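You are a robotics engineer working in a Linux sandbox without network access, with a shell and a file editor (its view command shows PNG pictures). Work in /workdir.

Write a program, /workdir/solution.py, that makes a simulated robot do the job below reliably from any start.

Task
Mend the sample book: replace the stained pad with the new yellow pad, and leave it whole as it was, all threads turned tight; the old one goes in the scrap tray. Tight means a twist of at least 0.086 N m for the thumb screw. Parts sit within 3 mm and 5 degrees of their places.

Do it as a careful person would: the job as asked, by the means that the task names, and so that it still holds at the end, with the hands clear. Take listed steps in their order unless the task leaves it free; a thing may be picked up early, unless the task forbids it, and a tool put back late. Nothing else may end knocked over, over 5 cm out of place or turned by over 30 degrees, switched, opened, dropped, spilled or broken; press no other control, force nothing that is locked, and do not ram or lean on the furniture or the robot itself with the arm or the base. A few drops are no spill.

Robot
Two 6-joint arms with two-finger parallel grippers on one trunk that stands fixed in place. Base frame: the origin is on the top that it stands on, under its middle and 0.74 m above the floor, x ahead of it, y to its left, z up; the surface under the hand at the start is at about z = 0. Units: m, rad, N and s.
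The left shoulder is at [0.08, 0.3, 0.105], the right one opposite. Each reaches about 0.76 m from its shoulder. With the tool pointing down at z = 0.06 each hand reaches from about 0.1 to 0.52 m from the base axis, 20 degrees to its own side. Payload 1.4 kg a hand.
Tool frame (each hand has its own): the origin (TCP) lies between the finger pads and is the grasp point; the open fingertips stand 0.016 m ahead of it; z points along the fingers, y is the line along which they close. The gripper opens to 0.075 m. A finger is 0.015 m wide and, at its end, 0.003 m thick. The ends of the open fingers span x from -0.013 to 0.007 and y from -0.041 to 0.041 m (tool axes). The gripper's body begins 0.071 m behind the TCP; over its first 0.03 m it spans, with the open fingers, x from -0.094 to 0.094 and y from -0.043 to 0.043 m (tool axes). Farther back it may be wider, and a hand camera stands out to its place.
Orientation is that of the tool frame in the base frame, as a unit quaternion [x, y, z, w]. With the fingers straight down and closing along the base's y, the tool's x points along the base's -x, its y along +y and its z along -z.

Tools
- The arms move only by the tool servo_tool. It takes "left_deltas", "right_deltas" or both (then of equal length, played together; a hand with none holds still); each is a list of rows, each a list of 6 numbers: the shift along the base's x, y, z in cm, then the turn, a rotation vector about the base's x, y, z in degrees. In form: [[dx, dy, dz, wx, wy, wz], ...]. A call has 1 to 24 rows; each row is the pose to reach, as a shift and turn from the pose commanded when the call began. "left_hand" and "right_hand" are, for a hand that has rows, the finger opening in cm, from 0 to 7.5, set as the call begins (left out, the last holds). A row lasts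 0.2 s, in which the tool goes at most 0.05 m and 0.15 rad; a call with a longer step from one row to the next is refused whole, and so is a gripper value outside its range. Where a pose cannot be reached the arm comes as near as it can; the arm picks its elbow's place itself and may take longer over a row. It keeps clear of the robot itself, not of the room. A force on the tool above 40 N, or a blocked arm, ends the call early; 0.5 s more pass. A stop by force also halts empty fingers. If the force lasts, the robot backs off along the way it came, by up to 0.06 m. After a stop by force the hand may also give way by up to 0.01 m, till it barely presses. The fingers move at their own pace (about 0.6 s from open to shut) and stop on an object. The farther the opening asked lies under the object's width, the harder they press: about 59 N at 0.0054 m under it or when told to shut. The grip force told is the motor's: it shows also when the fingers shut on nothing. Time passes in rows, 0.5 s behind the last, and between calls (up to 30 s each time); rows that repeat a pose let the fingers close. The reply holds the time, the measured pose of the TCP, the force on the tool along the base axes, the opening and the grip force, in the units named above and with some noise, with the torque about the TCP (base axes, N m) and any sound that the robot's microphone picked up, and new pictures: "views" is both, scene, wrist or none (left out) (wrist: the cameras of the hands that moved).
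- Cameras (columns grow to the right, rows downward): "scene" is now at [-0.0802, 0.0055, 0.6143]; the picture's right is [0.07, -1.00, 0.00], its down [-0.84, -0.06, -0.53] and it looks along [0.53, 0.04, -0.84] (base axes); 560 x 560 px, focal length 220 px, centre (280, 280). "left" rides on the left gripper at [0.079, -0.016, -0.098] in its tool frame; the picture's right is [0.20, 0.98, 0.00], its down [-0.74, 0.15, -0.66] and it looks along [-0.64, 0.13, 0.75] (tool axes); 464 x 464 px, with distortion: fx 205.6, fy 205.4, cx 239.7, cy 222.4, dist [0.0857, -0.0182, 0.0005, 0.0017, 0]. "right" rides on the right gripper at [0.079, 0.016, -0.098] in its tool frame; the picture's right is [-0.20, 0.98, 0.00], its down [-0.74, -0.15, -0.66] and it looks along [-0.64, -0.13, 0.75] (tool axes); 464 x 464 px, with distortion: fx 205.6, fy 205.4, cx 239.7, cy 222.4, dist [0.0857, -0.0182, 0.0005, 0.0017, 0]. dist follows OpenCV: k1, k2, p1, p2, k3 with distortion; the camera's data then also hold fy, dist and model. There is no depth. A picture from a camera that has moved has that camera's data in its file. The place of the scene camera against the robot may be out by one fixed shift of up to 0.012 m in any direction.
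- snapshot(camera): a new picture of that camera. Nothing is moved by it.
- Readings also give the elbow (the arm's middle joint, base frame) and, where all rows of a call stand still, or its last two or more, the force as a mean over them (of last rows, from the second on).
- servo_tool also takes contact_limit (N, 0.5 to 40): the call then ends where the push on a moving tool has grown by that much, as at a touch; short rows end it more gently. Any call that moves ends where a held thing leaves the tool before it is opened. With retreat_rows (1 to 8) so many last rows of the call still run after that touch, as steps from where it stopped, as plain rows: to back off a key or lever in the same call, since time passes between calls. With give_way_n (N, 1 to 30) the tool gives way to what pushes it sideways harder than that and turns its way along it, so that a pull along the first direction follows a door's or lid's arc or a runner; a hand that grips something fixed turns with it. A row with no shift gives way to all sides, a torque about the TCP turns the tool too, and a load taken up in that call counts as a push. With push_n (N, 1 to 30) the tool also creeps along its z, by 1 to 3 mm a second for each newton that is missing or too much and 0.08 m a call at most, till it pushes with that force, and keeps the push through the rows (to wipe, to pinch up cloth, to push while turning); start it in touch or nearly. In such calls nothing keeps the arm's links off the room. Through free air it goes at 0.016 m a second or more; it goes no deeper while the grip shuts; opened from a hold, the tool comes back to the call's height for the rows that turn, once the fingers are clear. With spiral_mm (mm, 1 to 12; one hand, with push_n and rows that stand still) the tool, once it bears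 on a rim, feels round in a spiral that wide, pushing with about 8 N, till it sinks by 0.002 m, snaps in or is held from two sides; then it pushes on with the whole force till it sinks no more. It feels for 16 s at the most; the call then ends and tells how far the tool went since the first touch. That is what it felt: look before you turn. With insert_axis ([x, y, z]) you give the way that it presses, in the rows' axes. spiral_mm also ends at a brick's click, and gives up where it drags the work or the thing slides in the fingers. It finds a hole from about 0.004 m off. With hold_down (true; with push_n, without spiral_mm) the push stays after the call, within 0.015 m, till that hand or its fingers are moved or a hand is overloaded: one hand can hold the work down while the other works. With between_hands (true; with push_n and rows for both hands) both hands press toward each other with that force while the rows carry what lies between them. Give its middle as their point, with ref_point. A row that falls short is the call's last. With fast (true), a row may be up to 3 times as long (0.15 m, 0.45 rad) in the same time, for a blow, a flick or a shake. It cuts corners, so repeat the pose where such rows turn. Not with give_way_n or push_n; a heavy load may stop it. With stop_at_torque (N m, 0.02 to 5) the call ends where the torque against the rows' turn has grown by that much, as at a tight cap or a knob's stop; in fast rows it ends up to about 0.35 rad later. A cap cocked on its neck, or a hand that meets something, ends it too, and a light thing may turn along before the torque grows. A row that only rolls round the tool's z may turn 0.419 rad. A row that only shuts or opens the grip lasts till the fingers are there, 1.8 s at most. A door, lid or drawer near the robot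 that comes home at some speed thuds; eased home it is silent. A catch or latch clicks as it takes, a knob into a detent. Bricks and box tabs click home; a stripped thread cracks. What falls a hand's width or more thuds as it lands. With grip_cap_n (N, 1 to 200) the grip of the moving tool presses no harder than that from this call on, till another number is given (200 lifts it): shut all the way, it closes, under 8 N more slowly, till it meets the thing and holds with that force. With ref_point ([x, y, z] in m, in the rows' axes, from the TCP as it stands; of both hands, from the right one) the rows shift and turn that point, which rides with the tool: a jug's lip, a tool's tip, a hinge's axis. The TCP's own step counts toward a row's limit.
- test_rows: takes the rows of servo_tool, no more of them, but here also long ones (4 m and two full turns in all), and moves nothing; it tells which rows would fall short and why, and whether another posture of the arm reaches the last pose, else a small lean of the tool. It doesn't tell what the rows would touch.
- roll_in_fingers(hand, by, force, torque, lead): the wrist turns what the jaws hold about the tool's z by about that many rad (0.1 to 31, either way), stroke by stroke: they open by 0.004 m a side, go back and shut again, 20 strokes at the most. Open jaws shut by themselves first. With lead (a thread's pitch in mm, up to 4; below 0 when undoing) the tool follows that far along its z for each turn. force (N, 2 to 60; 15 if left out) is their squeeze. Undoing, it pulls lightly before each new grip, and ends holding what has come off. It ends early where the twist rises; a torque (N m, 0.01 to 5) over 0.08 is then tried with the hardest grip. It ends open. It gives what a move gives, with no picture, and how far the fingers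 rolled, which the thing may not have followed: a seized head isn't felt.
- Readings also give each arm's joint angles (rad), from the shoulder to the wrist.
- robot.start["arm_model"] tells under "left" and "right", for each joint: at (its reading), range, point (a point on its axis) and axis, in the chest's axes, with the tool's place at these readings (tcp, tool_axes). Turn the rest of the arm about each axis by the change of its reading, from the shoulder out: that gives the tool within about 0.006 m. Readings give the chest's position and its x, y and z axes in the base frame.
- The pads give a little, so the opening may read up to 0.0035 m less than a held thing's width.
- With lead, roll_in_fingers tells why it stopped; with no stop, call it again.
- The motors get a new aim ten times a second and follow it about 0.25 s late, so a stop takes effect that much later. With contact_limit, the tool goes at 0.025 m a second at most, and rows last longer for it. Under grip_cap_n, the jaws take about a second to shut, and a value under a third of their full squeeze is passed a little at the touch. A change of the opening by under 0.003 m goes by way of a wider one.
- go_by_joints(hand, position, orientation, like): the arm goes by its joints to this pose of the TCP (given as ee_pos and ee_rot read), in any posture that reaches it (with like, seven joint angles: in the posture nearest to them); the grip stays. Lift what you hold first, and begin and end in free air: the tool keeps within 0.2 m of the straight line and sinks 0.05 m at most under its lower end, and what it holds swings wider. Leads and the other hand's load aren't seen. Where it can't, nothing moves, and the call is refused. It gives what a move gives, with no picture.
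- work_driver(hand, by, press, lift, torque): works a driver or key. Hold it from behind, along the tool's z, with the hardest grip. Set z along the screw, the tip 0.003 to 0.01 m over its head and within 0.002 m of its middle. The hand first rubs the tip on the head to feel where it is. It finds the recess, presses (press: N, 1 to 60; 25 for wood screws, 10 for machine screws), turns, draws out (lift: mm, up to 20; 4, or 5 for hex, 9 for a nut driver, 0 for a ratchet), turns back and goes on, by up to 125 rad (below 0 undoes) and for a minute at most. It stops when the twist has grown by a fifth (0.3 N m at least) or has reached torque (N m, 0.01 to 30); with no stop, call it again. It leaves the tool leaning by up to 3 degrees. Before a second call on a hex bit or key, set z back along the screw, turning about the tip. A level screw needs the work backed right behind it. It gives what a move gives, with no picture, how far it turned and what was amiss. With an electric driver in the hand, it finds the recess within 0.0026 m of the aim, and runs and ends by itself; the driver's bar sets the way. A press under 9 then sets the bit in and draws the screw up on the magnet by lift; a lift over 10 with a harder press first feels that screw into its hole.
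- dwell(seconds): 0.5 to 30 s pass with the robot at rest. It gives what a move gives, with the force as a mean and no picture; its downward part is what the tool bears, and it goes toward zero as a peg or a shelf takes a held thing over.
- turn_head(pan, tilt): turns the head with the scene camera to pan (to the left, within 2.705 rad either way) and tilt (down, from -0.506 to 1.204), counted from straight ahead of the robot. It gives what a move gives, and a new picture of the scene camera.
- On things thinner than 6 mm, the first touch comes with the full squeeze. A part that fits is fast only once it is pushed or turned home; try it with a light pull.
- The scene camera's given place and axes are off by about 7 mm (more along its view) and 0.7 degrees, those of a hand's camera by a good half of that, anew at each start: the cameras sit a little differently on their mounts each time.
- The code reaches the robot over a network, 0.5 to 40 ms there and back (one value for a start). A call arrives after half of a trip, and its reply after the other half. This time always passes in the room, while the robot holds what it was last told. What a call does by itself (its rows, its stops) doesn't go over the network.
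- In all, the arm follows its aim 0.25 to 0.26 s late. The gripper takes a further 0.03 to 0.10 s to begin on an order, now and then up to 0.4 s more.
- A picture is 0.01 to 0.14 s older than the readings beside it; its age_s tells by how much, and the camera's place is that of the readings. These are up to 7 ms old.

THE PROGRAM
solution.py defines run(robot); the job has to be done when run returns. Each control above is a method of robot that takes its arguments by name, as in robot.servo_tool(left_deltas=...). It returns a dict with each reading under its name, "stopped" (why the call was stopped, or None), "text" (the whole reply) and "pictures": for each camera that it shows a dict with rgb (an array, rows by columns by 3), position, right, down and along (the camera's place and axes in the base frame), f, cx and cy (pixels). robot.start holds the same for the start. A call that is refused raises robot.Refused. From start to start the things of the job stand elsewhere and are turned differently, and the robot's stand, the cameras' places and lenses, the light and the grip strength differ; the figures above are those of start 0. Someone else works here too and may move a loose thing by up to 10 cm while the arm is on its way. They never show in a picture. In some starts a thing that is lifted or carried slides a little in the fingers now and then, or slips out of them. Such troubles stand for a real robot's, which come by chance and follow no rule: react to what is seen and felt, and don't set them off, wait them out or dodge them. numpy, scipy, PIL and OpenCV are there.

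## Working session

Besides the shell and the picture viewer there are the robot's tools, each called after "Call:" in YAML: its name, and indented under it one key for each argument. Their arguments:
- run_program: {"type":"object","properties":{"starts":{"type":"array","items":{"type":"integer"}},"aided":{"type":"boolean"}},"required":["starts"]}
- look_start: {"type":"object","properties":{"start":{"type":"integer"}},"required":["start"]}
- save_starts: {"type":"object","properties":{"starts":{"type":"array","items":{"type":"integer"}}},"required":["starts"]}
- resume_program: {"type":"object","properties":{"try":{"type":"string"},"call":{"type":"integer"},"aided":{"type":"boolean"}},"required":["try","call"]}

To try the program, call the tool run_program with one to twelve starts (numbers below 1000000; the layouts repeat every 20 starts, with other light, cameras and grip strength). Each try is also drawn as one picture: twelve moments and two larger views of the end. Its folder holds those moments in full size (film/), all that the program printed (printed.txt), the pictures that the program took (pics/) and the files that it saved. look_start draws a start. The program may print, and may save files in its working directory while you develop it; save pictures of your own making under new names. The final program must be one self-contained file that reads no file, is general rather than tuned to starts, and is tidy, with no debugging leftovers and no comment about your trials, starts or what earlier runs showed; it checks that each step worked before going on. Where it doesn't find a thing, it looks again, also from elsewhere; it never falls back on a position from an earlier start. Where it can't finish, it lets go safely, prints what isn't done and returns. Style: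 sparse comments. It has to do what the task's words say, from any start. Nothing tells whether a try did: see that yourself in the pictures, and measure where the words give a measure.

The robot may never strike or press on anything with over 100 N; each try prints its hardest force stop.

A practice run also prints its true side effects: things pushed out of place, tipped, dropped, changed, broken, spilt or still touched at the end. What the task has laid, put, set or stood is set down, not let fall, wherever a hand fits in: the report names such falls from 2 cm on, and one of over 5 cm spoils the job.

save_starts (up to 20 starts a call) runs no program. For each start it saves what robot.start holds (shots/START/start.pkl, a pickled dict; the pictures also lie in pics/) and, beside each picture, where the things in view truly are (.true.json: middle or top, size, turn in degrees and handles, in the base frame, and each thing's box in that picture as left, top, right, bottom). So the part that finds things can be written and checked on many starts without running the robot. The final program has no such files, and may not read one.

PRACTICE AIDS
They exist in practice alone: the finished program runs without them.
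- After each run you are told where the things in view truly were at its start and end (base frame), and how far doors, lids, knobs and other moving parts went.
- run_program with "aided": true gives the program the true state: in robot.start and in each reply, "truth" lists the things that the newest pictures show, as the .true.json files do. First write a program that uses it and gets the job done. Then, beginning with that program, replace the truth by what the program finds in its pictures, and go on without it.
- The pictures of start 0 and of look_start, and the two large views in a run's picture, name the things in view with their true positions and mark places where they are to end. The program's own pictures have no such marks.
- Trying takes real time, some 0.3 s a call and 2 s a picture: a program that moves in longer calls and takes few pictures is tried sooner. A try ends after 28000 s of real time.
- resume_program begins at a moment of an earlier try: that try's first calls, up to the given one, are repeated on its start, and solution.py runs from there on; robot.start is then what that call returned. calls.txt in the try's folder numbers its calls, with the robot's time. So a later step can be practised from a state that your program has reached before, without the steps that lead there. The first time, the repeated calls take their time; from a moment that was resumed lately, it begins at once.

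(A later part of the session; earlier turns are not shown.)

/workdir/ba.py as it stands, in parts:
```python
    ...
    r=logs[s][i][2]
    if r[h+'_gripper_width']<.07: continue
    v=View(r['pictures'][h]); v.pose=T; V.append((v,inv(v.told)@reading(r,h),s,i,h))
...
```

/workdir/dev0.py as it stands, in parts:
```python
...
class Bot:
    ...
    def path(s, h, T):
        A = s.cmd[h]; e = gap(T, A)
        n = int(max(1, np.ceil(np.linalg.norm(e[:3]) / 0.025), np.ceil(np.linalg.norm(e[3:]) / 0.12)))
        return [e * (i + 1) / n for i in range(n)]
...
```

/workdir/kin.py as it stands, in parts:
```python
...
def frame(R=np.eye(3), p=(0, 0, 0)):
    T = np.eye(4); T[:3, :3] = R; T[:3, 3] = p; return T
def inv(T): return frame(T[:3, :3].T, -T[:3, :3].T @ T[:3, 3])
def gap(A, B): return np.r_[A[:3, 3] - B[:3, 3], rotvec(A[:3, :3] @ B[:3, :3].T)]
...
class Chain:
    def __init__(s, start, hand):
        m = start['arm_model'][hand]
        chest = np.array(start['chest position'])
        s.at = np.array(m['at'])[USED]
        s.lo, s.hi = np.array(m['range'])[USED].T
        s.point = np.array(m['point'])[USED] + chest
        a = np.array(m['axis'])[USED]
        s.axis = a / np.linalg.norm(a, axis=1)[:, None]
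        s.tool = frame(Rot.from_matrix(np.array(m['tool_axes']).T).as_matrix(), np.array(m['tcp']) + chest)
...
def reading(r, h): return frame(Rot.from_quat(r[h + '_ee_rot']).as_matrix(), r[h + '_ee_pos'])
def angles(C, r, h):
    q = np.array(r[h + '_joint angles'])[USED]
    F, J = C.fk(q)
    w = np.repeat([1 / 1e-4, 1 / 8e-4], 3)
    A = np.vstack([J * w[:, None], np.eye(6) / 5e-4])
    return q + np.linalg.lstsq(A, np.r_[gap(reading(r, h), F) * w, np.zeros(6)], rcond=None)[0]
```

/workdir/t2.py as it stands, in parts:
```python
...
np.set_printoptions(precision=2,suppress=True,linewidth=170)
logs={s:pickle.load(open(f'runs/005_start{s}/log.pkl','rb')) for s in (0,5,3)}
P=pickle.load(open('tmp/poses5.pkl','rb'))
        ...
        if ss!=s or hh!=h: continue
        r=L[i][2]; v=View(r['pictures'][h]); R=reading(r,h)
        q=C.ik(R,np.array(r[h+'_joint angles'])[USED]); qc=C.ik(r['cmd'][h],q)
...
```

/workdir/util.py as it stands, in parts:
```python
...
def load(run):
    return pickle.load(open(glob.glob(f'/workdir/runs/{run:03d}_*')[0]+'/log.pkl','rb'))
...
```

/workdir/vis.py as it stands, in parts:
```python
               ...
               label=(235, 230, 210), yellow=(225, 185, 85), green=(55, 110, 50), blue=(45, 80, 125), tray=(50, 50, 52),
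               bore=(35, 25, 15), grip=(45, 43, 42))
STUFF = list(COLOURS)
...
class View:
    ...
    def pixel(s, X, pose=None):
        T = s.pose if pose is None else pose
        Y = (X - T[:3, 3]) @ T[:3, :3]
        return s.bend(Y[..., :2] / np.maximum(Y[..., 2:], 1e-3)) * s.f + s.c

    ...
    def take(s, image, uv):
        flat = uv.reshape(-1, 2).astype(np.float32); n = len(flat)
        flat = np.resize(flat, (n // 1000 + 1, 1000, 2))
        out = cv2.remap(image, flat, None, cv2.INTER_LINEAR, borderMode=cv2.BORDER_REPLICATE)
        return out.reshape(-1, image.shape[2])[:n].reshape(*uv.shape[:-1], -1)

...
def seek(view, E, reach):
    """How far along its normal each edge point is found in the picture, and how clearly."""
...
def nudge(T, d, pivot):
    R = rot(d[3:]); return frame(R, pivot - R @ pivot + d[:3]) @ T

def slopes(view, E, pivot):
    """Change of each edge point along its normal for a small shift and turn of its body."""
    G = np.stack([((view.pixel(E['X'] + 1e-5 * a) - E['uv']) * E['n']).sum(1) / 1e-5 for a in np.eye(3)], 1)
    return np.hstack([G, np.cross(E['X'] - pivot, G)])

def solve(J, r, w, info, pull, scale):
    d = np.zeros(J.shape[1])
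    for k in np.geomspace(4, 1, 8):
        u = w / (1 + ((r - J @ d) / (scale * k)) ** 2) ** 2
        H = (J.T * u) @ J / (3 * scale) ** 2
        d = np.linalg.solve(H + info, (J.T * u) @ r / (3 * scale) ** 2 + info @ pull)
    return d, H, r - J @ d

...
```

View /workdir/tmp/a.png

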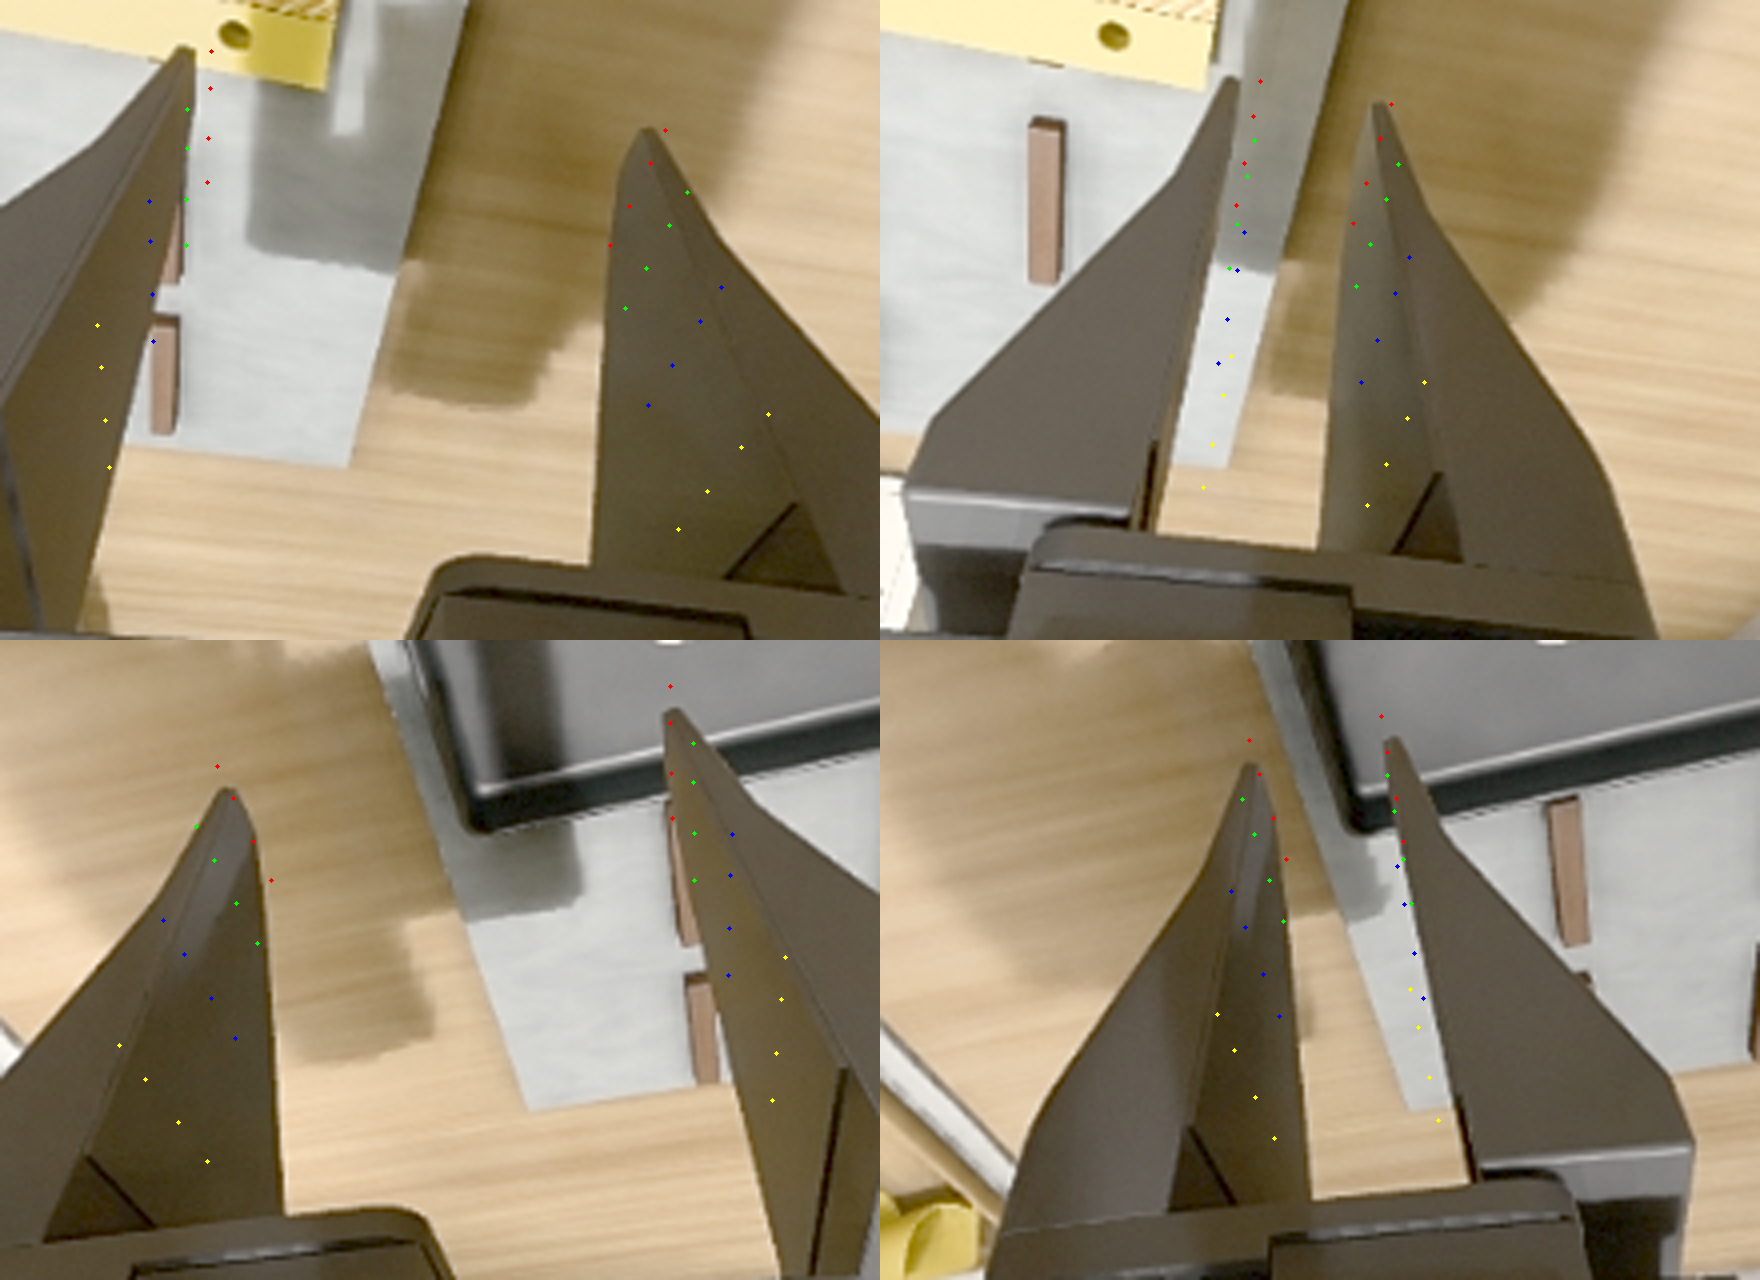

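```bash
cd /workdir; python3 - <<'EOF'
s=open('vis.py').read()
s=s.replace("grip=(45, 43, 42))","grip=(45, 45, 45), air=(110, 110, 110))")
open('vis.py','w').write(s)
EOF
cat > fb.py <<'EOF'
from util import *; from model import *
np.set_printoptions(precision=2,suppress=True,linewidth=160)
g=dict(xf=6,zt=16,t0=2,t1=5,z1=-8,t2=22,xb0=-2,xb1=-15,xb2=-40,yi1=0,yi2=0,xf1=0,xf2=0)
def line(g):
    g=type('g',(),g)
    return np.array([(g.xf+g.xf2,g.t2,-42),(g.xf+g.xf1,g.t1,g.z1),(g.xf,g.t0,g.zt),(g.xf,0,g.zt),(g.xb0,0,g.zt),(g.xb1,g.yi1,-8),(g.xb2,g.yi2,-38)])/1000
N=[12,10,1,4,8,10]
def edges(view,P,w):
    X=[];A=[];S=[]
    for sg in (-1,1):
        Q=(P+[0,w/2,0])*[1,sg,1]
        for a,b,n in zip(Q,Q[1:],N):
            t=(np.arange(n)+1)/(n+1); X.append(a+t[:,None]*(b-a)); A.append(np.tile((b-a)*sg/np.linalg.norm(b-a),(n,1)))
    E=dict(X=np.vstack(X),along=np.vstack(A)); E['uv']=view.pixel(E['X']); t=view.pixel(E['X']+1e-4*E['along'])-E['uv']
    E['n']=-t[:,::-1]*[1,-1]/np.linalg.norm(t,axis=1)[:,None]
    E['sides']=np.tile([STUFF.index('grip'),STUFF.index('air')],(len(t),1)); E['clean']=np.ones(len(t),bool)
    return E
cams=[]
for s in range(20):
    d=pickle.load(open(f'shots/{s}/start.pkl','rb'))
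    for h in ('left','right'):
        R=[d]
        if s in (0,3,5): R+=[r for n,k,r in pickle.load(open(f'runs/005_start{s}/log.pkl','rb'))[1:] if h in r['pictures'] and r[h+'_gripper_width']>.045][:10]
        V=[(View(r['pictures'][h]),r[h+'_gripper_width']) for r in R]
        cams.append(dict(V=V,M0=inv(reading(d,h))@V[0][0].told,s=s,h=h))
for h in ('left','right'):
    M=np.array([c['M0'] for c in cams if c['h']==h]); print(h,M[:,:3,3].mean(0)*1000,M[:,:3,3].std(0)*1000,(Rot.from_matrix(M[:,:3,:3]).mean().as_quat()*1000))
info=np.diag(np.repeat([.0025,.005],3)**-2.)
for c in cams:
    v,w=c['V'][0]; v.pose=c['M0']; E=edges(v,line(g),w)
    d=np.array([(a,b) for a in range(-14,15) for b in range(-14,15)],float)
    uv=E['uv']+d[:,None]; sc=(v.take(v.shade,uv+1.5*E['n'])-v.take(v.shade,uv-1.5*E['n']))[...,2].clip(-.1,.12).mean(1)
    dd=d[sc.argmax()]; c['M']=c['M0']@frame(p=np.r_[-dd*.125/205,0])
names=[k for k in g if k not in ('yi1','yi2')]
for reach,scale in [(4,2),(4,1.5),(3,1),(3,.8),(2,.6),(2,.5),(2,.4),(2,.4),(2,.4),(2,.4)]:
    n=len(names); A=np.eye(n)*.05; y=np.zeros(n); keep=[]; res=[]
    for c in cams:
        Jc=[];Jg=[];r=[];w=[]
        for v,wd in c['V']:
            v.pose=c['M']; E=edges(v,line(g),wd); a,b=seek(v,E,reach); r.append(a); w.append(b/len(c['V'])**.5)
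            Jc.append(-slopes(v,E,v.pose[:3,3]))
            Jg.append(np.stack([((edges(v,line({**g,k:g[k]+.1}),wd)['uv']-E['uv'])*E['n']).sum(1)/.1 for k in names],1))
        Jc,Jg,r,w=map(np.concatenate,(Jc,Jg,r,w)); I=info*.5**2
        d,H,left=solve(Jc,r,w,I/(3*scale)**2,gap(c['M0'],c['M']),scale)
        u=w/(1+(left/scale)**2)**2; X=np.linalg.solve((Jc.T*u)@Jc+I,(Jc.T*u)@Jg)
        A+=(Jg.T*u)@Jg-((Jg.T*u)@Jc)@X; y+=(Jg.T*u)@left; keep.append((d,X)); res.append(np.where(w>0,left,np.nan)[:90]); c['q']=np.mean((w>0)&(abs(left)<.5))
    x=np.linalg.solve(A,y)
    for k,d in zip(names,x): g[k]+=d
    for c,(d,X) in zip(cams,keep): c['M']=nudge(c['M'],d-X@x,c['M'][:3,3])
print({k:round(float(v),2) for k,v in g.items()})
D=np.array([gap(c['M'],c['M0'])*np.repeat([1000,57.3],3) for c in cams]); print('mean',D[::2].mean(0),D[1::2].mean(0),'sd',D.std(0)); print(np.array([c['q'] for c in cams]))
print(np.nanmedian(res,0).reshape(2,-1).round(1))
for c,d in zip(cams,D):
    if len(c['V'])>1: print(c['s'],c['h'],d)
EOF
python3 fb.py
```

```text
left [ 78.62 -16.26 -97.67] [0.24 0.25 0.16] [ 271.87  221.83 -591.23 -726.18]
right [ 78.49  16.23 -98.36] [0.59 0.48 0.25] [ 221.51  271.85 -726.28 -591.22]
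{'xf': 4.8, 'zt': 16.86, 't0': 2.49, 't1': 6.41, 'z1': -12.91, 't2': 17.09, 'xb0': -7.92, 'xb1': -26.56, 'xb2': -46.74, 'yi1': 0.0, 'yi2': 0.0, 'xf1': 1.72, 'xf2': 3.06}
mean [-1.4   0.12 -0.24  0.33  0.   -0.18] [-0.53 -0.51  1.42 -0.16 -0.01  0.14] sd [3.25 2.85 3.55 0.34 0.14 0.21]
[0.77 0.78 0.74 0.83 0.86 0.9  0.8  0.8  0.88 0.9  0.79 0.79 0.86 0.9  0.88 0.87 0.83 0.87 0.86 0.91 0.86 0.79 0.87 0.79 0.87 0.93 0.89 0.89 0.78 0.83 0.88
 0.87 0.91 0.89 0.8  0.87 0.81 0.86 0.91 0.89]
[[ 0.   0.   0.  -0.   0.   0.  -0.   0.   0.   0.   0.   0.  -0.  -0.  -0.  -0.  -0.  -0.  -0.   0.   0.   0.1 -0.9 -0.   0.   0.   0.  -0.2 -0.1  0.   0.2
   0.3  0.2  0.2  0.  -0.1 -0.1 -0.1 -0.1 -0.1 -0.1 -0.2 -0.3 -0.1 -0.2]
 [ 0.  -0.  -0.   0.  -0.   0.  -0.   0.  -0.   0.   0.   0.   0.  -0.  -0.   0.   0.   0.   0.   0.   0.1  0.1 -0.8 -0.   0.   0.  -0.  -0.2 -0.   0.1  0.1
   0.2  0.3  0.2  0.  -0.1 -0.1 -0.1 -0.1 -0.1 -0.1 -0.1 -0.2 -0.  -0.4]]
0 left [ 2.39 -0.37 -6.15 -0.05  0.16 -0.18]
0 right [ 5.13  0.66 -3.4  -0.27 -0.18  0.35]
3 left [ 0.09  2.76 -2.75  0.05 -0.12 -0.31]
3 right [-0.65 -1.11  0.48 -0.08  0.02  0.23]
5 left [-7.84  2.72  2.14 -0.02 -0.24 -0.08]
5 right [-5.16 -1.4   9.51  0.01 -0.02  0.04]
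```

```bash
cd /workdir; cat > t4.py <<'EOF'
from util import *; from model import *
np.set_printoptions(precision=1,suppress=True,linewidth=170,formatter={'float':lambda x:'%6.2f'%x})
for s in (0,5,3):
  L=pickle.load(open(f'runs/005_start{s}/log.pkl','rb'))
  for h in ('left','right'):
    C=Chain(L[0][2],h); X=[];Y=[];D=[]; q0=None
    for n,k,r in L[1:]:
        if h+'_deltas' not in k: continue
        q=angles(C,r,h); qc=C.ik(r['cmd'][h],q); J=C.fk(q)[1]
        X.append(qc-q); Y.append(-J.T@np.r_[r[h+'_ft_force'],r[h+'_ft_torque']]); D.append(q-(q if q0 is None else q0)); q0=q
    X,Y,D=map(np.array,(X,Y,D)); fit=[np.polyfit(X[:,j],Y[:,j],1) for j in range(6)]
    print(s,h,'kp',np.array([f[0] for f in fit]),'res mrad',np.array([np.std(Y[:,j]-np.polyval(f,X[:,j]))/f[0]*1000 for j,f in enumerate(fit)]))
    print('      tau0',np.array([f[1] for f in fit]),'band',np.array([(np.median(X[D[:,j]>.01,j])-np.median(X[D[:,j]<-.01,j]))*500 for j in range(6)]),'p90',np.percentile(abs(X-X.mean(0)),90,axis=0)*1000)
EOF
python3 t4.py
```

```text
0 left kp [ 18.32 -36.17  97.58 -103.80   1.86   5.55] res mrad [  9.85  -9.80  10.39 -10.32  67.14  29.14]
      tau0 [ -0.04  -0.32  -0.03   0.09   0.03  -0.01] band [  3.57  17.86  17.24   5.92   9.72  12.53] p90 [ 10.45  23.21  22.64  14.68  11.03  14.49]
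0 right kp [ 35.92 -43.34 112.37 -31.06   2.50   2.94] res mrad [  5.86  -7.86   7.88 -37.36  77.14  54.64]
      tau0 [ -0.02  -0.44  -0.04   0.08   0.00  -0.00] band [  6.20  17.76  13.62  11.24   9.47  13.39] p90 [ 10.93  21.71  18.31  14.73   9.16  14.35]
5 left kp [ 37.57 -23.92  86.51 -25.37   4.14   3.52] res mrad [  5.22 -11.83   5.61 -31.53  38.61  33.06]
      tau0 [ -0.06  -0.17   0.24   0.28  -0.00   0.02] band [  5.73  17.62  17.84  10.43  11.99  10.81] p90 [  8.67  20.84  21.14  13.08  15.89  12.96]
5 right kp [ 31.14 -50.52  95.34 -81.60   1.36   4.90] res mrad [  5.90 -12.18   8.79 -13.24 112.34  24.58]
      tau0 [  0.03   0.05  -0.40  -0.37   0.02  -0.04] band [  6.25  18.52  15.50   8.17   9.77  13.21] p90 [ 11.27  20.08  22.80  13.30  12.23  15.09]
3 left kp [ 24.30 -50.29 107.65 -131.51   5.41   5.51] res mrad [  9.48 -11.05  13.68  -9.25  22.52  19.41]
      tau0 [ -0.08  -0.30   0.03   0.08   0.05   0.01] band [  6.44  18.96  10.00   9.23   8.51  13.32] p90 [  6.96  25.63  20.57  14.49  10.87  13.96]
3 right kp [ 35.16 -35.04 104.58 -58.55   3.74   3.26] res mrad [  4.25 -11.34   6.58 -20.95  30.89  38.35]
      tau0 [  0.03  -0.31   0.06   0.03   0.03  -0.02] band [  5.50  18.33  16.15  13.58   9.02  12.72] p90 [  6.85  25.15  23.84  15.87  10.21  15.13]
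```

```bash
cd /workdir; mkdir -p src old; mv kin.py vis.py model.py ba.py fb.py t?.py dev0.py old/
cat > src/a_geometry.py <<'EOF'
"""Mends the sample book: screws out, cover off, stained pad to scrap, new pad on, cover on, screws tight.

All poses are 4x4 matrices in the frame of the work board: origin under the middle of the book, x toward the screws'
side, z up from the table. The hand cameras are fitted to a model of the board, which corrects the arms' readings.
"""
import cv2
import numpy as np
from scipy.spatial import ConvexHull
from scipy.spatial.transform import Rotation

MM = 1e-3
DEG = np.pi / 180
UP = np.array([0., 0., 1.])


# ---------------------------------------------------------------- geometry

def rot(v):
    return cv2.Rodrigues(np.asarray(v, float))[0]


def frame(R=np.eye(3), p=(0, 0, 0)):
    T = np.eye(4)
    T[:3, :3], T[:3, 3] = R, p
    return T


def at(x, y, z, yaw=0.):
    """An upright pose, from millimetres and radians."""
    return frame(rot(UP * yaw), np.array([x, y, z]) * MM)


def inv(T):
    return frame(T[:3, :3].T, -T[:3, :3].T @ T[:3, 3])


def carry(T, X):
    return X @ T[:3, :3].T + T[:3, 3]


def gap(A, B):
    """The shift and turn that take B to A."""
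    return np.r_[A[:3, 3] - B[:3, 3], Rotation.from_matrix(A[:3, :3] @ B[:3, :3].T).as_rotvec()]


def moved(T, d):
    return frame(rot(d[3:]) @ T[:3, :3], T[:3, 3] + d[:3])


def raised(T, dz):
    return frame(T[:3, :3], T[:3, 3] + UP * dz)


def heading(T):
    return np.arctan2(T[1, 0], T[0, 0])


def tilt(T):
    return np.arccos(np.clip(T[2, 2], -1, 1))


def pointing(yaw, lean=0.):
    """Fingers down, the camera looking toward yaw, the fingers leaning that way by lean."""
    return rot(UP * yaw) @ np.diag([-1., 1., -1.]) @ rot([0, -lean, 0])


def lever(arm):
    """Carries a shift and turn about one point over to a point that lies arm from it."""
    A = np.eye(6)
    A[:3, 3:] = np.cross(np.eye(3), arm).T
    return A


def spread(shift, turn, axes=np.eye(3)):
    """Covariance of a pose from its deviations (mm, degrees) along the given axes."""
    R = np.kron(np.eye(2), axes)
    return R @ np.diag(np.r_[np.ones(3) * shift * MM, np.ones(3) * turn * DEG] ** 2) @ R.T
EOF
cat > src/b_model.py <<'EOF'
from a_geometry import *
# ---------------------------------------------------------------- models of the things

COLOURS = dict(board=(170, 170, 168), table=(200, 155, 105), wood=(130, 88, 62), brass=(190, 150, 50),
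               red=(150, 55, 50), label=(235, 230, 210), yellow=(225, 185, 85), green=(55, 110, 50),
               blue=(45, 80, 125), tray=(50, 50, 52), bore=(45, 28, 18), punch=(105, 82, 30),
               hand=(45, 45, 45), air=(110, 110, 110))
STUFF = {name: i for i, name in enumerate(COLOURS)}


def shade(rgb):
    """Two colour ratios and a little brightness, so that shadows count for little."""
    g = np.log(np.asarray(rgb, np.float32) + 6)
    return np.stack([g[..., 0] - g[..., 1], g[..., 1] - g[..., 2], 0.25 * g.mean(-1)], -1)


SHADES = shade(list(COLOURS.values()))


class Solid:
    """A convex piece, from its corners in mm; trust weighs its edges in a fit."""

    def __init__(self, corners, stuff, trust=1.):
        v = np.array(corners, float) * MM
        hull = ConvexHull(v)
        self.planes, face = np.unique(hull.equations.round(7), axis=0, return_inverse=True)
        self.stuff, self.trust, self.corners = STUFF[stuff], trust, v
        edges = [(v[np.delete(tri, k)], (face[i], face[j]))
                 for i, (tri, near) in enumerate(zip(hull.simplices, hull.neighbors))
                 for k, j in enumerate(near) if i < j and face[i] != face[j]]
        self.ends, self.sides = map(np.array, zip(*edges))
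        self.mid = (v.min(0) + v.max(0)) / 2
        self.radius = np.linalg.norm(v - self.mid, axis=1).max()

    def hit(self, eye, rays):
        depth, face = np.full(len(rays), np.inf), np.zeros(len(rays), int)
        c = self.mid - eye
        near = np.flatnonzero(c @ c - (rays @ c) ** 2 < self.radius ** 2)
        rate = rays[near] @ self.planes[:, :3].T
        rate[np.abs(rate) < 1e-12] = 1e-12
        t = -(self.planes[:, :3] @ eye + self.planes[:, 3]) / rate
        enter = np.where(rate < 0, t, -np.inf)
        first = enter.max(1)
        ok = (first > 0) & (first <= np.where(rate > 0, t, np.inf).min(1))
        depth[near[ok]], face[near] = first[ok], enter.argmax(1)
        return depth, face


def box(x, y, dx, dy, z0, z1, stuff, trust=1.):
    return Solid([(x + a * dx / 2, y + b * dy / 2, z) for a in (-1, 1) for b in (-1, 1) for z in (z0, z1)],
                 stuff, trust)


def disc(x, y, width, z0, z1, stuff, trust=1., sides=16):
    turns = np.arange(sides) * 2 * np.pi / sides
    return Solid([(x + width / 2 * np.cos(a), y + width / 2 * np.sin(a), z) for a in turns for z in (z0, z1)],
                 stuff, trust)


class Body:
    """Solids that move together. cov is how far its pose may be off; seen is the share of its edges last found."""

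    def __init__(self, name, solids, pose=np.eye(4), cov=None, width=0., height=0.):
        self.name, self.solids, self.pose, self.cov = name, solids, pose, cov
        self.width, self.height = width * MM, height * MM
        self.holder, self.seen, self.shown = None, 0., 0


POSTS = [(15, 55), (15, -55)]
PARKING = [(110, 24), (110, -24)]
RESTS = [(-60, 225), (30, 225), (120, 225), (40, -225), (130, -225)]
BOARD_TOP, REST_TOP, BLOCK_TOP, GREEN_TOP, PAD_TOP, POST_TOP, COVER_TOP, TRAY_FLOOR = 12, 20, 24, 34, 43, 46, 47, 16
SHANK, HEAD_TOP = 8, 13


def make_board():
    solids = [box(0, 0, 1600, 2000, -20, 0, 'table', 0), box(25, 0, 300, 680, 0, BOARD_TOP, 'board', 0.5),
              box(110, 0, 32, 90, BOARD_TOP, BLOCK_TOP, 'wood')]
    solids += [box(x, y + side, 68, 10, BOARD_TOP, 19.8, 'wood') for x, y in RESTS for side in (-35, 35)]
    solids += [disc(x, y, 6.2, 23, 24.02, 'bore') for x, y in PARKING]
    for a in (-1, 1):
        for b in (-1, 1):
            solids += [box(a * 33.9, b * 75.3, 7.8, 33, BOARD_TOP, 16.7, 'brass', 0.4),
                       box(a * 25.8, b * 87.9, 24, 7.8, BOARD_TOP, 16.7, 'brass', 0.4)]
    return Body('work board', solids)


def make_book():
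    solids = [box(0, 0, 58, 166, BOARD_TOP, 16, 'red', 0.4), box(0, 0, 52, 160, 16, 25, 'blue', 0.5),
              box(0, 0, 52, 160, 25, GREEN_TOP, 'green')]
    return Body('book', solids + [disc(x, y, 6, GREEN_TOP, POST_TOP, 'brass', 0.5) for x, y in POSTS])


def make_pad(name, pose):
    solids = [box(0, 0, 52, 160, 0, 9, 'yellow')] + [disc(x, y, 7, 8, 9.02, 'punch') for x, y in POSTS]
    return Body(name, solids, pose, width=52, height=9)


def make_cover(pose):
    solids = [box(0, 0, 58, 166, 0, 4, 'red'), box(-10, 0, 22.4, 100.6, 3, 4.05, 'label', 0.5)]
    return Body('cover', solids, pose, width=58, height=4)


def make_screw(name, pose):
    solids = [disc(0, 0, 21.7, 3.3, HEAD_TOP, 'brass', sides=36), disc(0, 0, 10, 0, 3.3, 'brass', 0),
              disc(0, 0, 4, -SHANK, 0, 'brass', 0)]
    return Body(name, solids, pose, width=22, height=HEAD_TOP)


def make_tray(pose):
    solids = [box(0, 0, 95, 195, 0, 22, 'tray', 0.1), box(0, 0, 85, 205, 0, 22, 'tray', 0.1)]
    return Body('scrap tray', solids, pose, width=95, height=22)


def make_hand(tool, opening, slack):
    """What the gripper hides from view, grown by slack (mm)."""
    tip = [(5, 17, 2.6), (-8, 17, 2.6), (6.6, -13, 6.5), (-31, -13, 6.5)]
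    root = tip[2:] + [(8, -42, 17.2), (-50, -42, 17.2), (9, -72, 31), (-75, -72, 31)]
    solids = [Solid([(x + np.sign(x) * slack, side * (opening / MM / 2 + y), z + slack)
                     for x, z, thick in part for y in (-slack, thick + slack)], 'hand', 0)
              for part in (tip, root) for side in (-1, 1)]
    solids += [box(-38, 0, 104, 96, -260, -58, 'hand', 0)]
    return Body('hand', solids, tool)


# Edges of a finger as its camera sees them (tool axes, mm, y from the gripping face) and the points taken on each.
FINGER_EDGES = [((7.86, 17.09, -42), (6.52, 6.41, -12.91), 12), ((6.52, 6.41, -12.91), (4.8, 2.49, 16.86), 12),
                ((4.8, 0, 16.86), (-7.92, 0, 16.86), 4), ((-7.92, 0, 16.86), (-26.56, 0, -8), 8),
                ((-26.56, 0, -8), (-46.74, 0, -38), 8)]
EOF
cat > src/c_vision.py <<'EOF'
from b_model import *
# ---------------------------------------------------------------- seeing

class View:
    def __init__(self, picture):
        self.rgb = picture['rgb'].astype(np.float32)
        self.shade = shade(cv2.GaussianBlur(self.rgb, (0, 0), 0.8))
        self.size = np.array(self.rgb.shape[1::-1])
        self.f = np.array([picture['f'], picture.get('fy', picture['f'])])
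        self.centre = np.array([picture['cx'], picture['cy']]) - 0.5
        self.dist = np.array(picture.get('dist', np.zeros(5)), float)
        axes = np.array([picture['right'], picture['down'], picture['along']]).T
        self.pose = self.told = frame(Rotation.from_matrix(axes).as_matrix(), picture['position'])

    def bend(self, p):
        k1, k2, p1, p2, k3 = self.dist
        x, y = p[..., 0], p[..., 1]
        r = np.minimum(x * x + y * y, 3.5)
        g = 1 + r * (k1 + r * (k2 + r * k3))
        return np.stack([x * g + 2 * p1 * x * y + p2 * (r + 2 * x * x),
                         y * g + p1 * (r + 2 * y * y) + 2 * p2 * x * y], -1)

    def pixel(self, X):
        Y = (X - self.pose[:3, 3]) @ self.pose[:3, :3]
        return self.bend(Y[..., :2] / np.maximum(Y[..., 2:], 1e-3)) * self.f + self.centre

    def ray(self, uv):
        want = (uv - self.centre) / self.f
        p = want.copy()
        for _ in range(8):
            p += 0.9 * (want - self.bend(p))
        d = np.concatenate([p, np.ones_like(p[..., :1])], -1) @ self.pose[:3, :3].T
        return d / np.linalg.norm(d, axis=-1, keepdims=True)

    def inside(self, uv, rim=4):
        return ((uv > rim) & (uv < self.size - 1 - rim)).all(-1)

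    def normals(self, X, along):
        t = self.pixel(X + 1e-4 * along) - self.pixel(X)
        return t[:, ::-1] * [-1, 1] / (np.linalg.norm(t, axis=1)[:, None] + 1e-12)


def sample(image, uv):
    n = uv.size // 2
    grid = np.zeros((n // 1000 + 1, 1000, 2), np.float32)
    grid.reshape(-1, 2)[:n] = uv.reshape(-1, 2)
    out = cv2.remap(image, grid, None, cv2.INTER_LINEAR, borderMode=cv2.BORDER_REPLICATE)
    return out.reshape(-1, 3)[:n].reshape(*uv.shape[:-1], 3)


def pick(edges, which):
    return {key: value[which] for key, value in edges.items()}


def cast(view, bodies, uv):
    """Depth, stuff and surface normal of the model at these pixels."""
    rays = view.ray(uv.reshape(-1, 2))
    depth, stuff, facing = np.full(len(rays), np.inf), np.full(len(rays), -1), np.zeros((len(rays), 3))
    for body in bodies:
        R = body.pose[:3, :3]
        eye, local = carry(inv(body.pose), view.pose[:3, 3]), rays @ R
        for solid in body.solids:
            t, face = solid.hit(eye, local)
            m = t < depth
            depth[m], stuff[m], facing[m] = t[m], solid.stuff, solid.planes[face[m], :3] @ R.T
    shape = uv.shape[:-1]
    return depth.reshape(shape), stuff.reshape(shape), facing.reshape(*shape, 3)


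def outline(view, bodies, wanted, step=3.):
    """Points on the visible outlines of the wanted bodies, with the stuff expected on either side."""
    parts = []
    for k, body in enumerate(wanted):
        eye = carry(inv(body.pose), view.pose[:3, 3])
        for solid in body.solids:
            front = (solid.planes[:, :3] @ eye + solid.planes[:, 3] > 0)[solid.sides]
            ends = solid.ends[(front.sum(1) == 1) & (solid.trust > 0)]
            run = ends[:, 1] - ends[:, 0]
            span = np.linalg.norm(run, axis=1)
            n = np.clip(np.round(span * view.f[0] / max(np.linalg.norm(solid.mid - eye), 0.1) / step), 1, 60)
            n = n.astype(int)
            e = np.repeat(np.arange(len(n)), n)
            t = (np.arange(len(e)) - (np.cumsum(n) - n)[e] + 0.5) / n[e]
            parts.append((carry(body.pose, ends[e, 0] + t[:, None] * run[e]),
                          (run[e] / span[e, None]) @ body.pose[:3, :3].T,
                          np.full(len(e), k), np.full(len(e), solid.trust), np.full(len(e), solid.stuff)))
    E = dict(zip(('X', 'along', 'body', 'trust', 'own'), map(np.concatenate, zip(*parts))))
    E['uv'], E['n'] = view.pixel(E['X']), view.normals(E['X'], E['along'])
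    E = pick(E, view.inside(E['uv'], 6) & ((E['X'] - view.pose[:3, 3]) @ view.pose[:3, 2] > 0.02))
    across = np.array([-2.5, -0.3, 0.3, 2.5])[:, None]
    depth, stuff, facing = cast(view, bodies, E['uv'][:, None] + across * E['n'][:, None])
    E['sides'] = stuff[:, 1:3]
    E['clean'] = ((facing[:, [0, 3]] * facing[:, [1, 2]]).sum(-1) > 0.7).all(1)
    ok = (stuff[:, 0] == stuff[:, 1]) & (stuff[:, 2] == stuff[:, 3]) & (stuff[:, 1] != stuff[:, 2])
    ok &= depth[:, 1:3].min(1) > np.linalg.norm(E['X'] - view.pose[:3, 3], axis=1) - 3 * MM
    ok &= (E['sides'] == E['own'][:, None]).any(1) & ((stuff >= 0) & (stuff != STUFF['hand'])).all(1)
    return pick(E, ok)


def seek(view, E, reach):
    """How far along its normal each edge point is found in the picture (px), and how clearly."""
    tangent = E['n'][:, None, ::-1] * [1, -1]
    want = SHADES[E['sides'][:, 1]] - SHADES[E['sides'][:, 0]]
    want /= (want ** 2).sum(1)[:, None]

    def profile(offsets):
        uv = E['uv'][:, None] + offsets[..., None] * E['n'][:, None]
        return sum(sample(view.rgb, uv + k * tangent) for k in (-1, 0, 1)) / 3

    s = np.arange(-reach - 1.5, reach + 1.51, 0.5)
    level = (shade(profile(s[None])) * want[:, None]).sum(-1)
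    rise = (level[:, 6:] - level[:, :-6]).clip(0, 1)
    best = (rise * np.exp(-0.5 * (s[3:-3] / (reach + 1)) ** 2)).argmax(1)
    offset, rise = s[3:-3][best], rise[np.arange(len(best)), best]
    if reach > 3:
        return offset, rise * (rise > 0.3)
    for _ in range(3):
        rgb = profile(offset[:, None] + np.arange(-2.5, 2.51, 0.5))
        light = rgb ** 2.2
        a, b = light[:, :2].mean(1)[:, None], light[:, -2:].mean(1)[:, None]
        mix = ((light - a) * (b - a)).sum(-1) / (((b - a) ** 2).sum(-1) + 1e-6)
        step = (0.5 - mix[:, 1:-1]).sum(1) * 0.5
        offset = offset + step.clip(-1, 1)
    a, b = rgb[:, :2].mean(1), rgb[:, -2:].mean(1)
    good = (((shade(b) - shade(a)) * want).sum(1) > 0.3) & (np.abs(step) < 0.3)
    good &= (np.abs(mix - 0.5).max(1) < 1) & (np.abs(offset) < reach + 0.5)
    return offset, good * (np.linalg.norm(b - a, axis=1) / 50).clip(0, 1) * np.where(E['clean'], 1, 0.4)


def slopes(view, E, pivot):
    """Change of each edge point along its normal for a small shift, and turn about pivot, of what it lies on."""
    G = np.stack([((view.pixel(E['X'] + 1e-5 * a) - E['uv']) * E['n']).sum(1) / 1e-5 for a in np.eye(3)], 1)
    return np.hstack([G, np.cross(E['X'] - pivot, G)])


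def solve(J, r, weight, info, pull, scale):
    """Robust least squares with a prior; gives the step, its covariance and what is left."""
    d = np.zeros(J.shape[1])
    for k in np.geomspace(4, 1, 8):
        Jw = J.T * (weight / (1 + ((r - J @ d) / (scale * k)) ** 2) ** 2 / (2 * scale) ** 2)
        H = Jw @ J + info
        d = np.linalg.solve(H, Jw @ r + info @ pull)
    return d, np.linalg.inv(H), r - J @ d


def agreement(view, E, uv, normals):
    """How well the colours beside the edge points would suit the model if the points lay at uv."""
    want = SHADES[E['sides'][:, 1]] - SHADES[E['sides'][:, 0]]
    got = sample(view.shade, uv + 2 * normals) - sample(view.shade, uv - 2 * normals)
    return ((1 - ((got - want) ** 2).sum(-1) / (want ** 2).sum(1)).clip(0, 1) * view.inside(uv)).mean(-1)


def thin(E, most):
    return pick(E, slice(None, None, len(E['X']) // most + 1))


def swing_camera(view, bodies, wanted, turn):
    """Tries turns of the camera up to this angle and keeps the one that suits the picture best."""
    E = thin(outline(view, bodies, wanted, 6), 300)
    if len(E['X']) < 10:
        return
    eye, R = view.pose[:3, 3], view.pose[:3, :3]
    steps = np.arange(-turn, turn + 1e-6, 0.015)
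    turns = [rot(R @ [a, b, c]) for a in steps for b in steps for c in np.arange(-0.6 * turn, 0.61 * turn, 0.03)]
    score = agreement(view, E, view.pixel((E['X'] - eye) @ np.array(turns) + eye), E['n'])
    view.pose = frame(turns[score.argmax()] @ R, eye)


def fit(view, cov, bodies, wanted, riding=None, swing=0.):
    """Fits the camera, and those wanted bodies that have a covariance, to the picture.

    riding are the bodies that move with the camera. Returns the camera's covariance."""
    loose = [b for b in wanted if b.cov is not None]
    riding = riding or []
    start, priors = view.pose, [b.pose for b in loose]
    info = np.zeros((6 + 6 * len(loose),) * 2)
    for i, c in enumerate([cov] + [b.cov for b in loose]):
        info[6 * i:6 * i + 6, 6 * i:6 * i + 6] = np.linalg.inv(c)

    def ride(before):
        step = view.pose @ inv(before)
        for b in riding:
            b.pose = step @ b.pose
        priors[:] = [step @ p if b in riding else p for b, p in zip(loose, priors)]

    if swing:
        swing_camera(view, bodies, [b for b in wanted if b not in riding], swing)
        ride(start)
    for reach, scale in ((8, 3), (5, 1.5), (3, 0.8), (2, 0.5), (1.5, 0.35)):
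        E = outline(view, bodies, wanted, 5 if reach > 2 else 3)
        r, weight = seek(view, E, reach)
        J = np.zeros((len(r), len(info)))
        J[:, :6] = -slopes(view, E, view.pose[:3, 3]) * ~np.array([b in riding for b in wanted])[E['body'], None]
        for i, b in enumerate(loose):
            m = E['body'] == wanted.index(b)
            J[m, 6 * i + 6:6 * i + 12] = slopes(view, pick(E, m), b.pose[:3, 3])
        pull = np.concatenate([gap(start, view.pose)] + [gap(p, b.pose) for p, b in zip(priors, loose)])
        d, post, left = solve(J, r, weight * E['trust'], info, pull, scale)
        for i, b in enumerate(loose):
            b.pose = moved(b.pose, d[6 * i + 6:6 * i + 12])
        before, view.pose = view.pose, moved(view.pose, d[:6])
        ride(before)
    E['found'] = (weight > 0) & (np.abs(left) < 1)
    E['left'] = left
    for k, b in enumerate(wanted):
        m = E['body'] == k
        b.shown, b.seen = m.sum(), E['found'][m].sum() / max(m.sum(), 1)
    view.edges = E
    return post[:6, :6]


def finger_edges(view, opening):
    X, along = [], []
    for side in (-1, 1):
        for a, b, n in FINGER_EDGES:
            a, b = ((np.array(p) * MM + [0, opening / 2, 0]) * [1, side, 1] for p in (a, b))
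            X.append(a + (np.arange(n)[:, None] + 1) / (n + 1) * (b - a))
            along.append(np.tile(side * (b - a) / np.linalg.norm(b - a), (n, 1)))
    X, along = np.vstack(X), np.vstack(along)
    return dict(X=X, uv=view.pixel(X), n=view.normals(X, along), clean=np.ones(len(X), bool),
                sides=np.tile([STUFF['hand'], STUFF['air']], (len(X), 1)))


def find_mount(shots, told):
    """The hand camera's true pose in the tool frame, from pictures of the empty fingers and their openings."""
    poses = [view.pose for view, _ in shots]
    shifts = np.mgrid[-18:19, -18:19].reshape(2, -1).T
    score = 0
    for view, opening in shots:
        view.pose = told
        E = finger_edges(view, opening)
        uv = E['uv'] + shifts[:, None]
        rise = sample(view.shade, uv + 1.5 * E['n']) - sample(view.shade, uv - 1.5 * E['n'])
        score = score + rise[..., 2].clip(-0.1, 0.12).mean(1)
    mount = told @ frame(p=np.r_[-shifts[score.argmax()] * 0.125 / view.f, 0])
    info = np.zeros((7, 7))
    info[:6, :6], info[6, 6] = np.linalg.inv(spread(3.5, 0.3)), 0.15 ** -2
    for reach, scale in ((5, 2), (4, 1.5), (3, 1), (2, 0.5), (2, 0.3), (1.5, 0.25)):
        parts = []
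        for view, opening in shots:
            view.pose = mount
            E = finger_edges(view, opening)
            parts.append((np.c_[-slopes(view, E, mount[:3, 3]), np.ones(len(E['X']))], *seek(view, E, reach)))
        J, r, weight = map(np.concatenate, zip(*parts))
        d, _, left = solve(J, r, weight, info, np.r_[gap(told, mount), 0], scale)
        mount = moved(mount, d[:6])
    for (view, _), pose in zip(shots, poses):
        view.pose = pose
    return mount, np.mean((weight > 0) & (np.abs(left) < 0.6))


def sweep(view, backdrop, bodies, poses, shifts):
    """Tries the bodies at each pose with each shift; gives (score, pose) of the best shift for each pose."""
    keep, found = [b.pose for b in bodies], []
    for pose in poses:
        for b, p in zip(bodies, keep):
            b.pose = pose @ inv(keep[0]) @ p
        E = thin(outline(view, backdrop + bodies, bodies, 3), 150)
        if len(E['X']) > 5:
            score = agreement(view, E, view.pixel(E['X'] + shifts[:, None]), E['n'])
            found.append((score.max(), frame(p=shifts[score.argmax()]) @ pose))
    for b, p in zip(bodies, keep):
        b.pose = p
    return sorted(found, key=lambda f: -f[0])


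def grid(dx, dy, step):
    x, y = np.meshgrid(np.arange(-dx, dx + 1e-6, step), np.arange(-dy, dy + 1e-6, step))
    return np.c_[x.ravel(), y.ravel(), np.zeros(x.size)] * MM
EOF
cat > util.py <<'EOF'
import pickle, cv2, numpy as np, glob, sys
sys.path.insert(0,'/workdir/src')
np.set_printoptions(precision=2,suppress=True,linewidth=170)
U=np.repeat([1000,180/np.pi],3)
def rundir(run,start='*'): return glob.glob(f'/workdir/runs/{run:03d}_*start{start}')[0]
def load(run,start='*'): return pickle.load(open(rundir(run,start)+'/log.pkl','rb'))
def mont(ims, n, path='/workdir/tmp/a.png', s=1.0):
    ims=[cv2.resize(i,None,fx=s,fy=s,interpolation=cv2.INTER_CUBIC if s>1 else cv2.INTER_AREA) if s!=1 else i for i in ims]
    h=max(i.shape[0] for i in ims); w=max(i.shape[1] for i in ims)
    ims=[np.pad(i,((0,h-i.shape[0]),(0,w-i.shape[1]),(0,0))) for i in ims]
    while len(ims)%n: ims.append(np.zeros_like(ims[0]))
    cv2.imwrite(path,np.vstack([np.hstack(ims[i:i+n]) for i in range(0,len(ims),n)])[...,::-1])
def draw(view, z=2):
    E=view.edges
    im = cv2.resize(view.rgb.astype(np.uint8), None, fx=z, fy=z, interpolation=cv2.INTER_CUBIC)
    for uv, f in zip(view.pixel(E['X']), E['found']):
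        cv2.circle(im, tuple(np.round(((uv + .5) * z - .5) * 16).astype(int)), 12, (0, 255, 0) if f else (255, 0, 255), -1, cv2.LINE_AA, 4)
    return im
EOF
cat > tmp/t.py <<'EOF'
import sys; sys.path.insert(0,'/workdir')
from util import *; from c_vision import *
import json,time
B=[make_board(),make_book(),make_pad('old',at(0,0,34)),make_cover(at(0,0,43)),make_pad('new',at(-60,225,20)),make_tray(at(-55,-225,12))]+[make_screw('s',at(x,y,47)) for x,y in POSTS]
for s in range(20):
    d=pickle.load(open(f'shots/{s}/start.pkl','rb')); v=View(d['pictures']['scene'])
    c=[a for a in json.load(open(f'shots/{s}/pics/000_scene.true.json'))['things'] if a['name']=='back cover'][0]['centre']
    t=time.time()
    f=sweep(v,[],B,[at(310,0,0,a*DEG) for a in range(-16,17,4)],grid(120,220,7))
    v.pose=inv(f[0][1])@v.told
    fit(v,spread(np.array([12,12,7]),np.array([.7,.7,3])),B,B)
    W=v.told@inv(v.pose)
    print(s,round(f[0][0],2),round(f[2][0],2),gap(W,frame(p=(c[0],c[1],0)))*U,[round(float(b.seen),2) for b in B],round(time.time()-t,1))
EOF
python3 tmp/t.py
```

```text
0 0.77 0.44 [-7.37  8.83  2.5   0.21  0.04  0.16] [0.7, 0.0, 0.0, 0.91, 0.48, 0.98, 0.62, 0.61] 0.4
1 0.72 0.38 [-4.43 -5.47  4.54  0.24  0.01 -0.72] [0.73, 0.0, 0.0, 1.0, 0.48, 0.81, 0.55, 0.59] 0.4
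2 0.71 0.42 [11.96 -7.47 -6.15  0.13  0.06 -0.23] [0.74, 0.0, 0.0, 0.94, 0.54, 0.97, 0.57, 0.61] 0.4
3 0.69 0.38 [-6.32  2.2   1.24 -0.5   0.15  0.3 ] [0.78, 0.0, 0.0, 0.98, 0.47, 0.98, 0.59, 0.55] 0.4
4 0.67 0.46 [ 3.41 18.24  3.37  0.46  0.02  0.23] [0.7, 0.0, 0.0, 0.78, 0.53, 0.91, 0.7, 0.59] 0.4
5 0.62 0.39 [ -7.52 -11.13   7.8   -0.27  -0.17   0.04] [0.7, 0.0, 0.0, 0.98, 0.2, 0.97, 0.57, 0.55] 0.4
6 0.76 0.43 [-7.79 -5.28 -5.08  0.66  0.38 -0.23] [0.7, 0.0, 0.0, 0.88, 0.38, 0.98, 0.61, 0.59] 0.4
7 0.74 0.39 [21.45  6.21  2.87  0.2  -0.4   0.25] [0.67, 0.33, 0.0, 0.95, 0.29, 0.96, 0.55, 0.61] 0.4
8 0.73 0.47 [ 8.98  2.04  7.28 -0.16 -0.08  0.08] [0.68, 0.0, 0.0, 0.91, 0.47, 0.98, 0.57, 0.61] 0.4
9 0.73 0.44 [ 0.85 -2.35  1.32 -0.15  0.01 -0.31] [0.73, 0.0, 0.0, 0.86, 0.29, 0.96, 0.61, 0.52] 0.4
10 0.68 0.44 [ 7.68  1.55 -7.48  0.04 -0.14  0.57] [0.72, 0.0, 0.0, 0.83, 0.5, 0.94, 0.61, 0.62] 0.4
11 0.63 0.36 [-5.28 10.11  5.23 -0.24 -0.17  0.7 ] [0.68, 0.0, 0.0, 0.98, 0.35, 0.96, 0.59, 0.58] 0.4
12 0.7 0.39 [ 2.21  7.2  -1.76  0.61  0.53  0.01] [0.74, 0.0, 0.0, 1.0, 0.47, 0.96, 0.55, 0.59] 0.4
13 0.65 0.38 [ -2.19  -3.94 -14.65   0.3    0.36   0.4 ] [0.67, 0.0, 0.0, 0.75, 0.51, 0.92, 0.59, 0.59] 0.4
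14 0.46 0.34 [-7.41  4.19 25.31  0.58 -1.02 -0.25] [0.71, 0.0, 0.0, 0.96, 0.44, 0.79, 0.55, 0.59] 0.4
15 0.7 0.37 [  3.27 -11.22  -7.08  -0.22   0.47  -0.92] [0.75, 0.0, 0.0, 0.94, 0.56, 1.0, 0.57, 0.61] 0.4
16 0.67 0.38 [  4.19 -14.84   3.82  -0.68  -0.08  -0.17] [0.77, 0.0, 0.0, 0.98, 0.46, 0.97, 0.57, 0.55] 0.4
17 0.71 0.43 [  1.04  -4.26 -10.56   0.03   0.34  -0.01] [0.66, 0.0, 0.0, 0.98, 0.58, 0.95, 0.68, 0.62] 0.4
18 0.65 0.43 [ 5.87  4.9  -7.72 -0.15  0.27 -0.13] [0.64, 0.0, 0.0, 0.76, 0.37, 0.98, 0.63, 0.59] 0.3
19 0.62 0.41 [-11.18  11.51   4.57   0.24   0.38   0.38] [0.74, 0.0, 0.0, 0.96, 0.44, 0.97, 0.57, 0.52] 0.4
```

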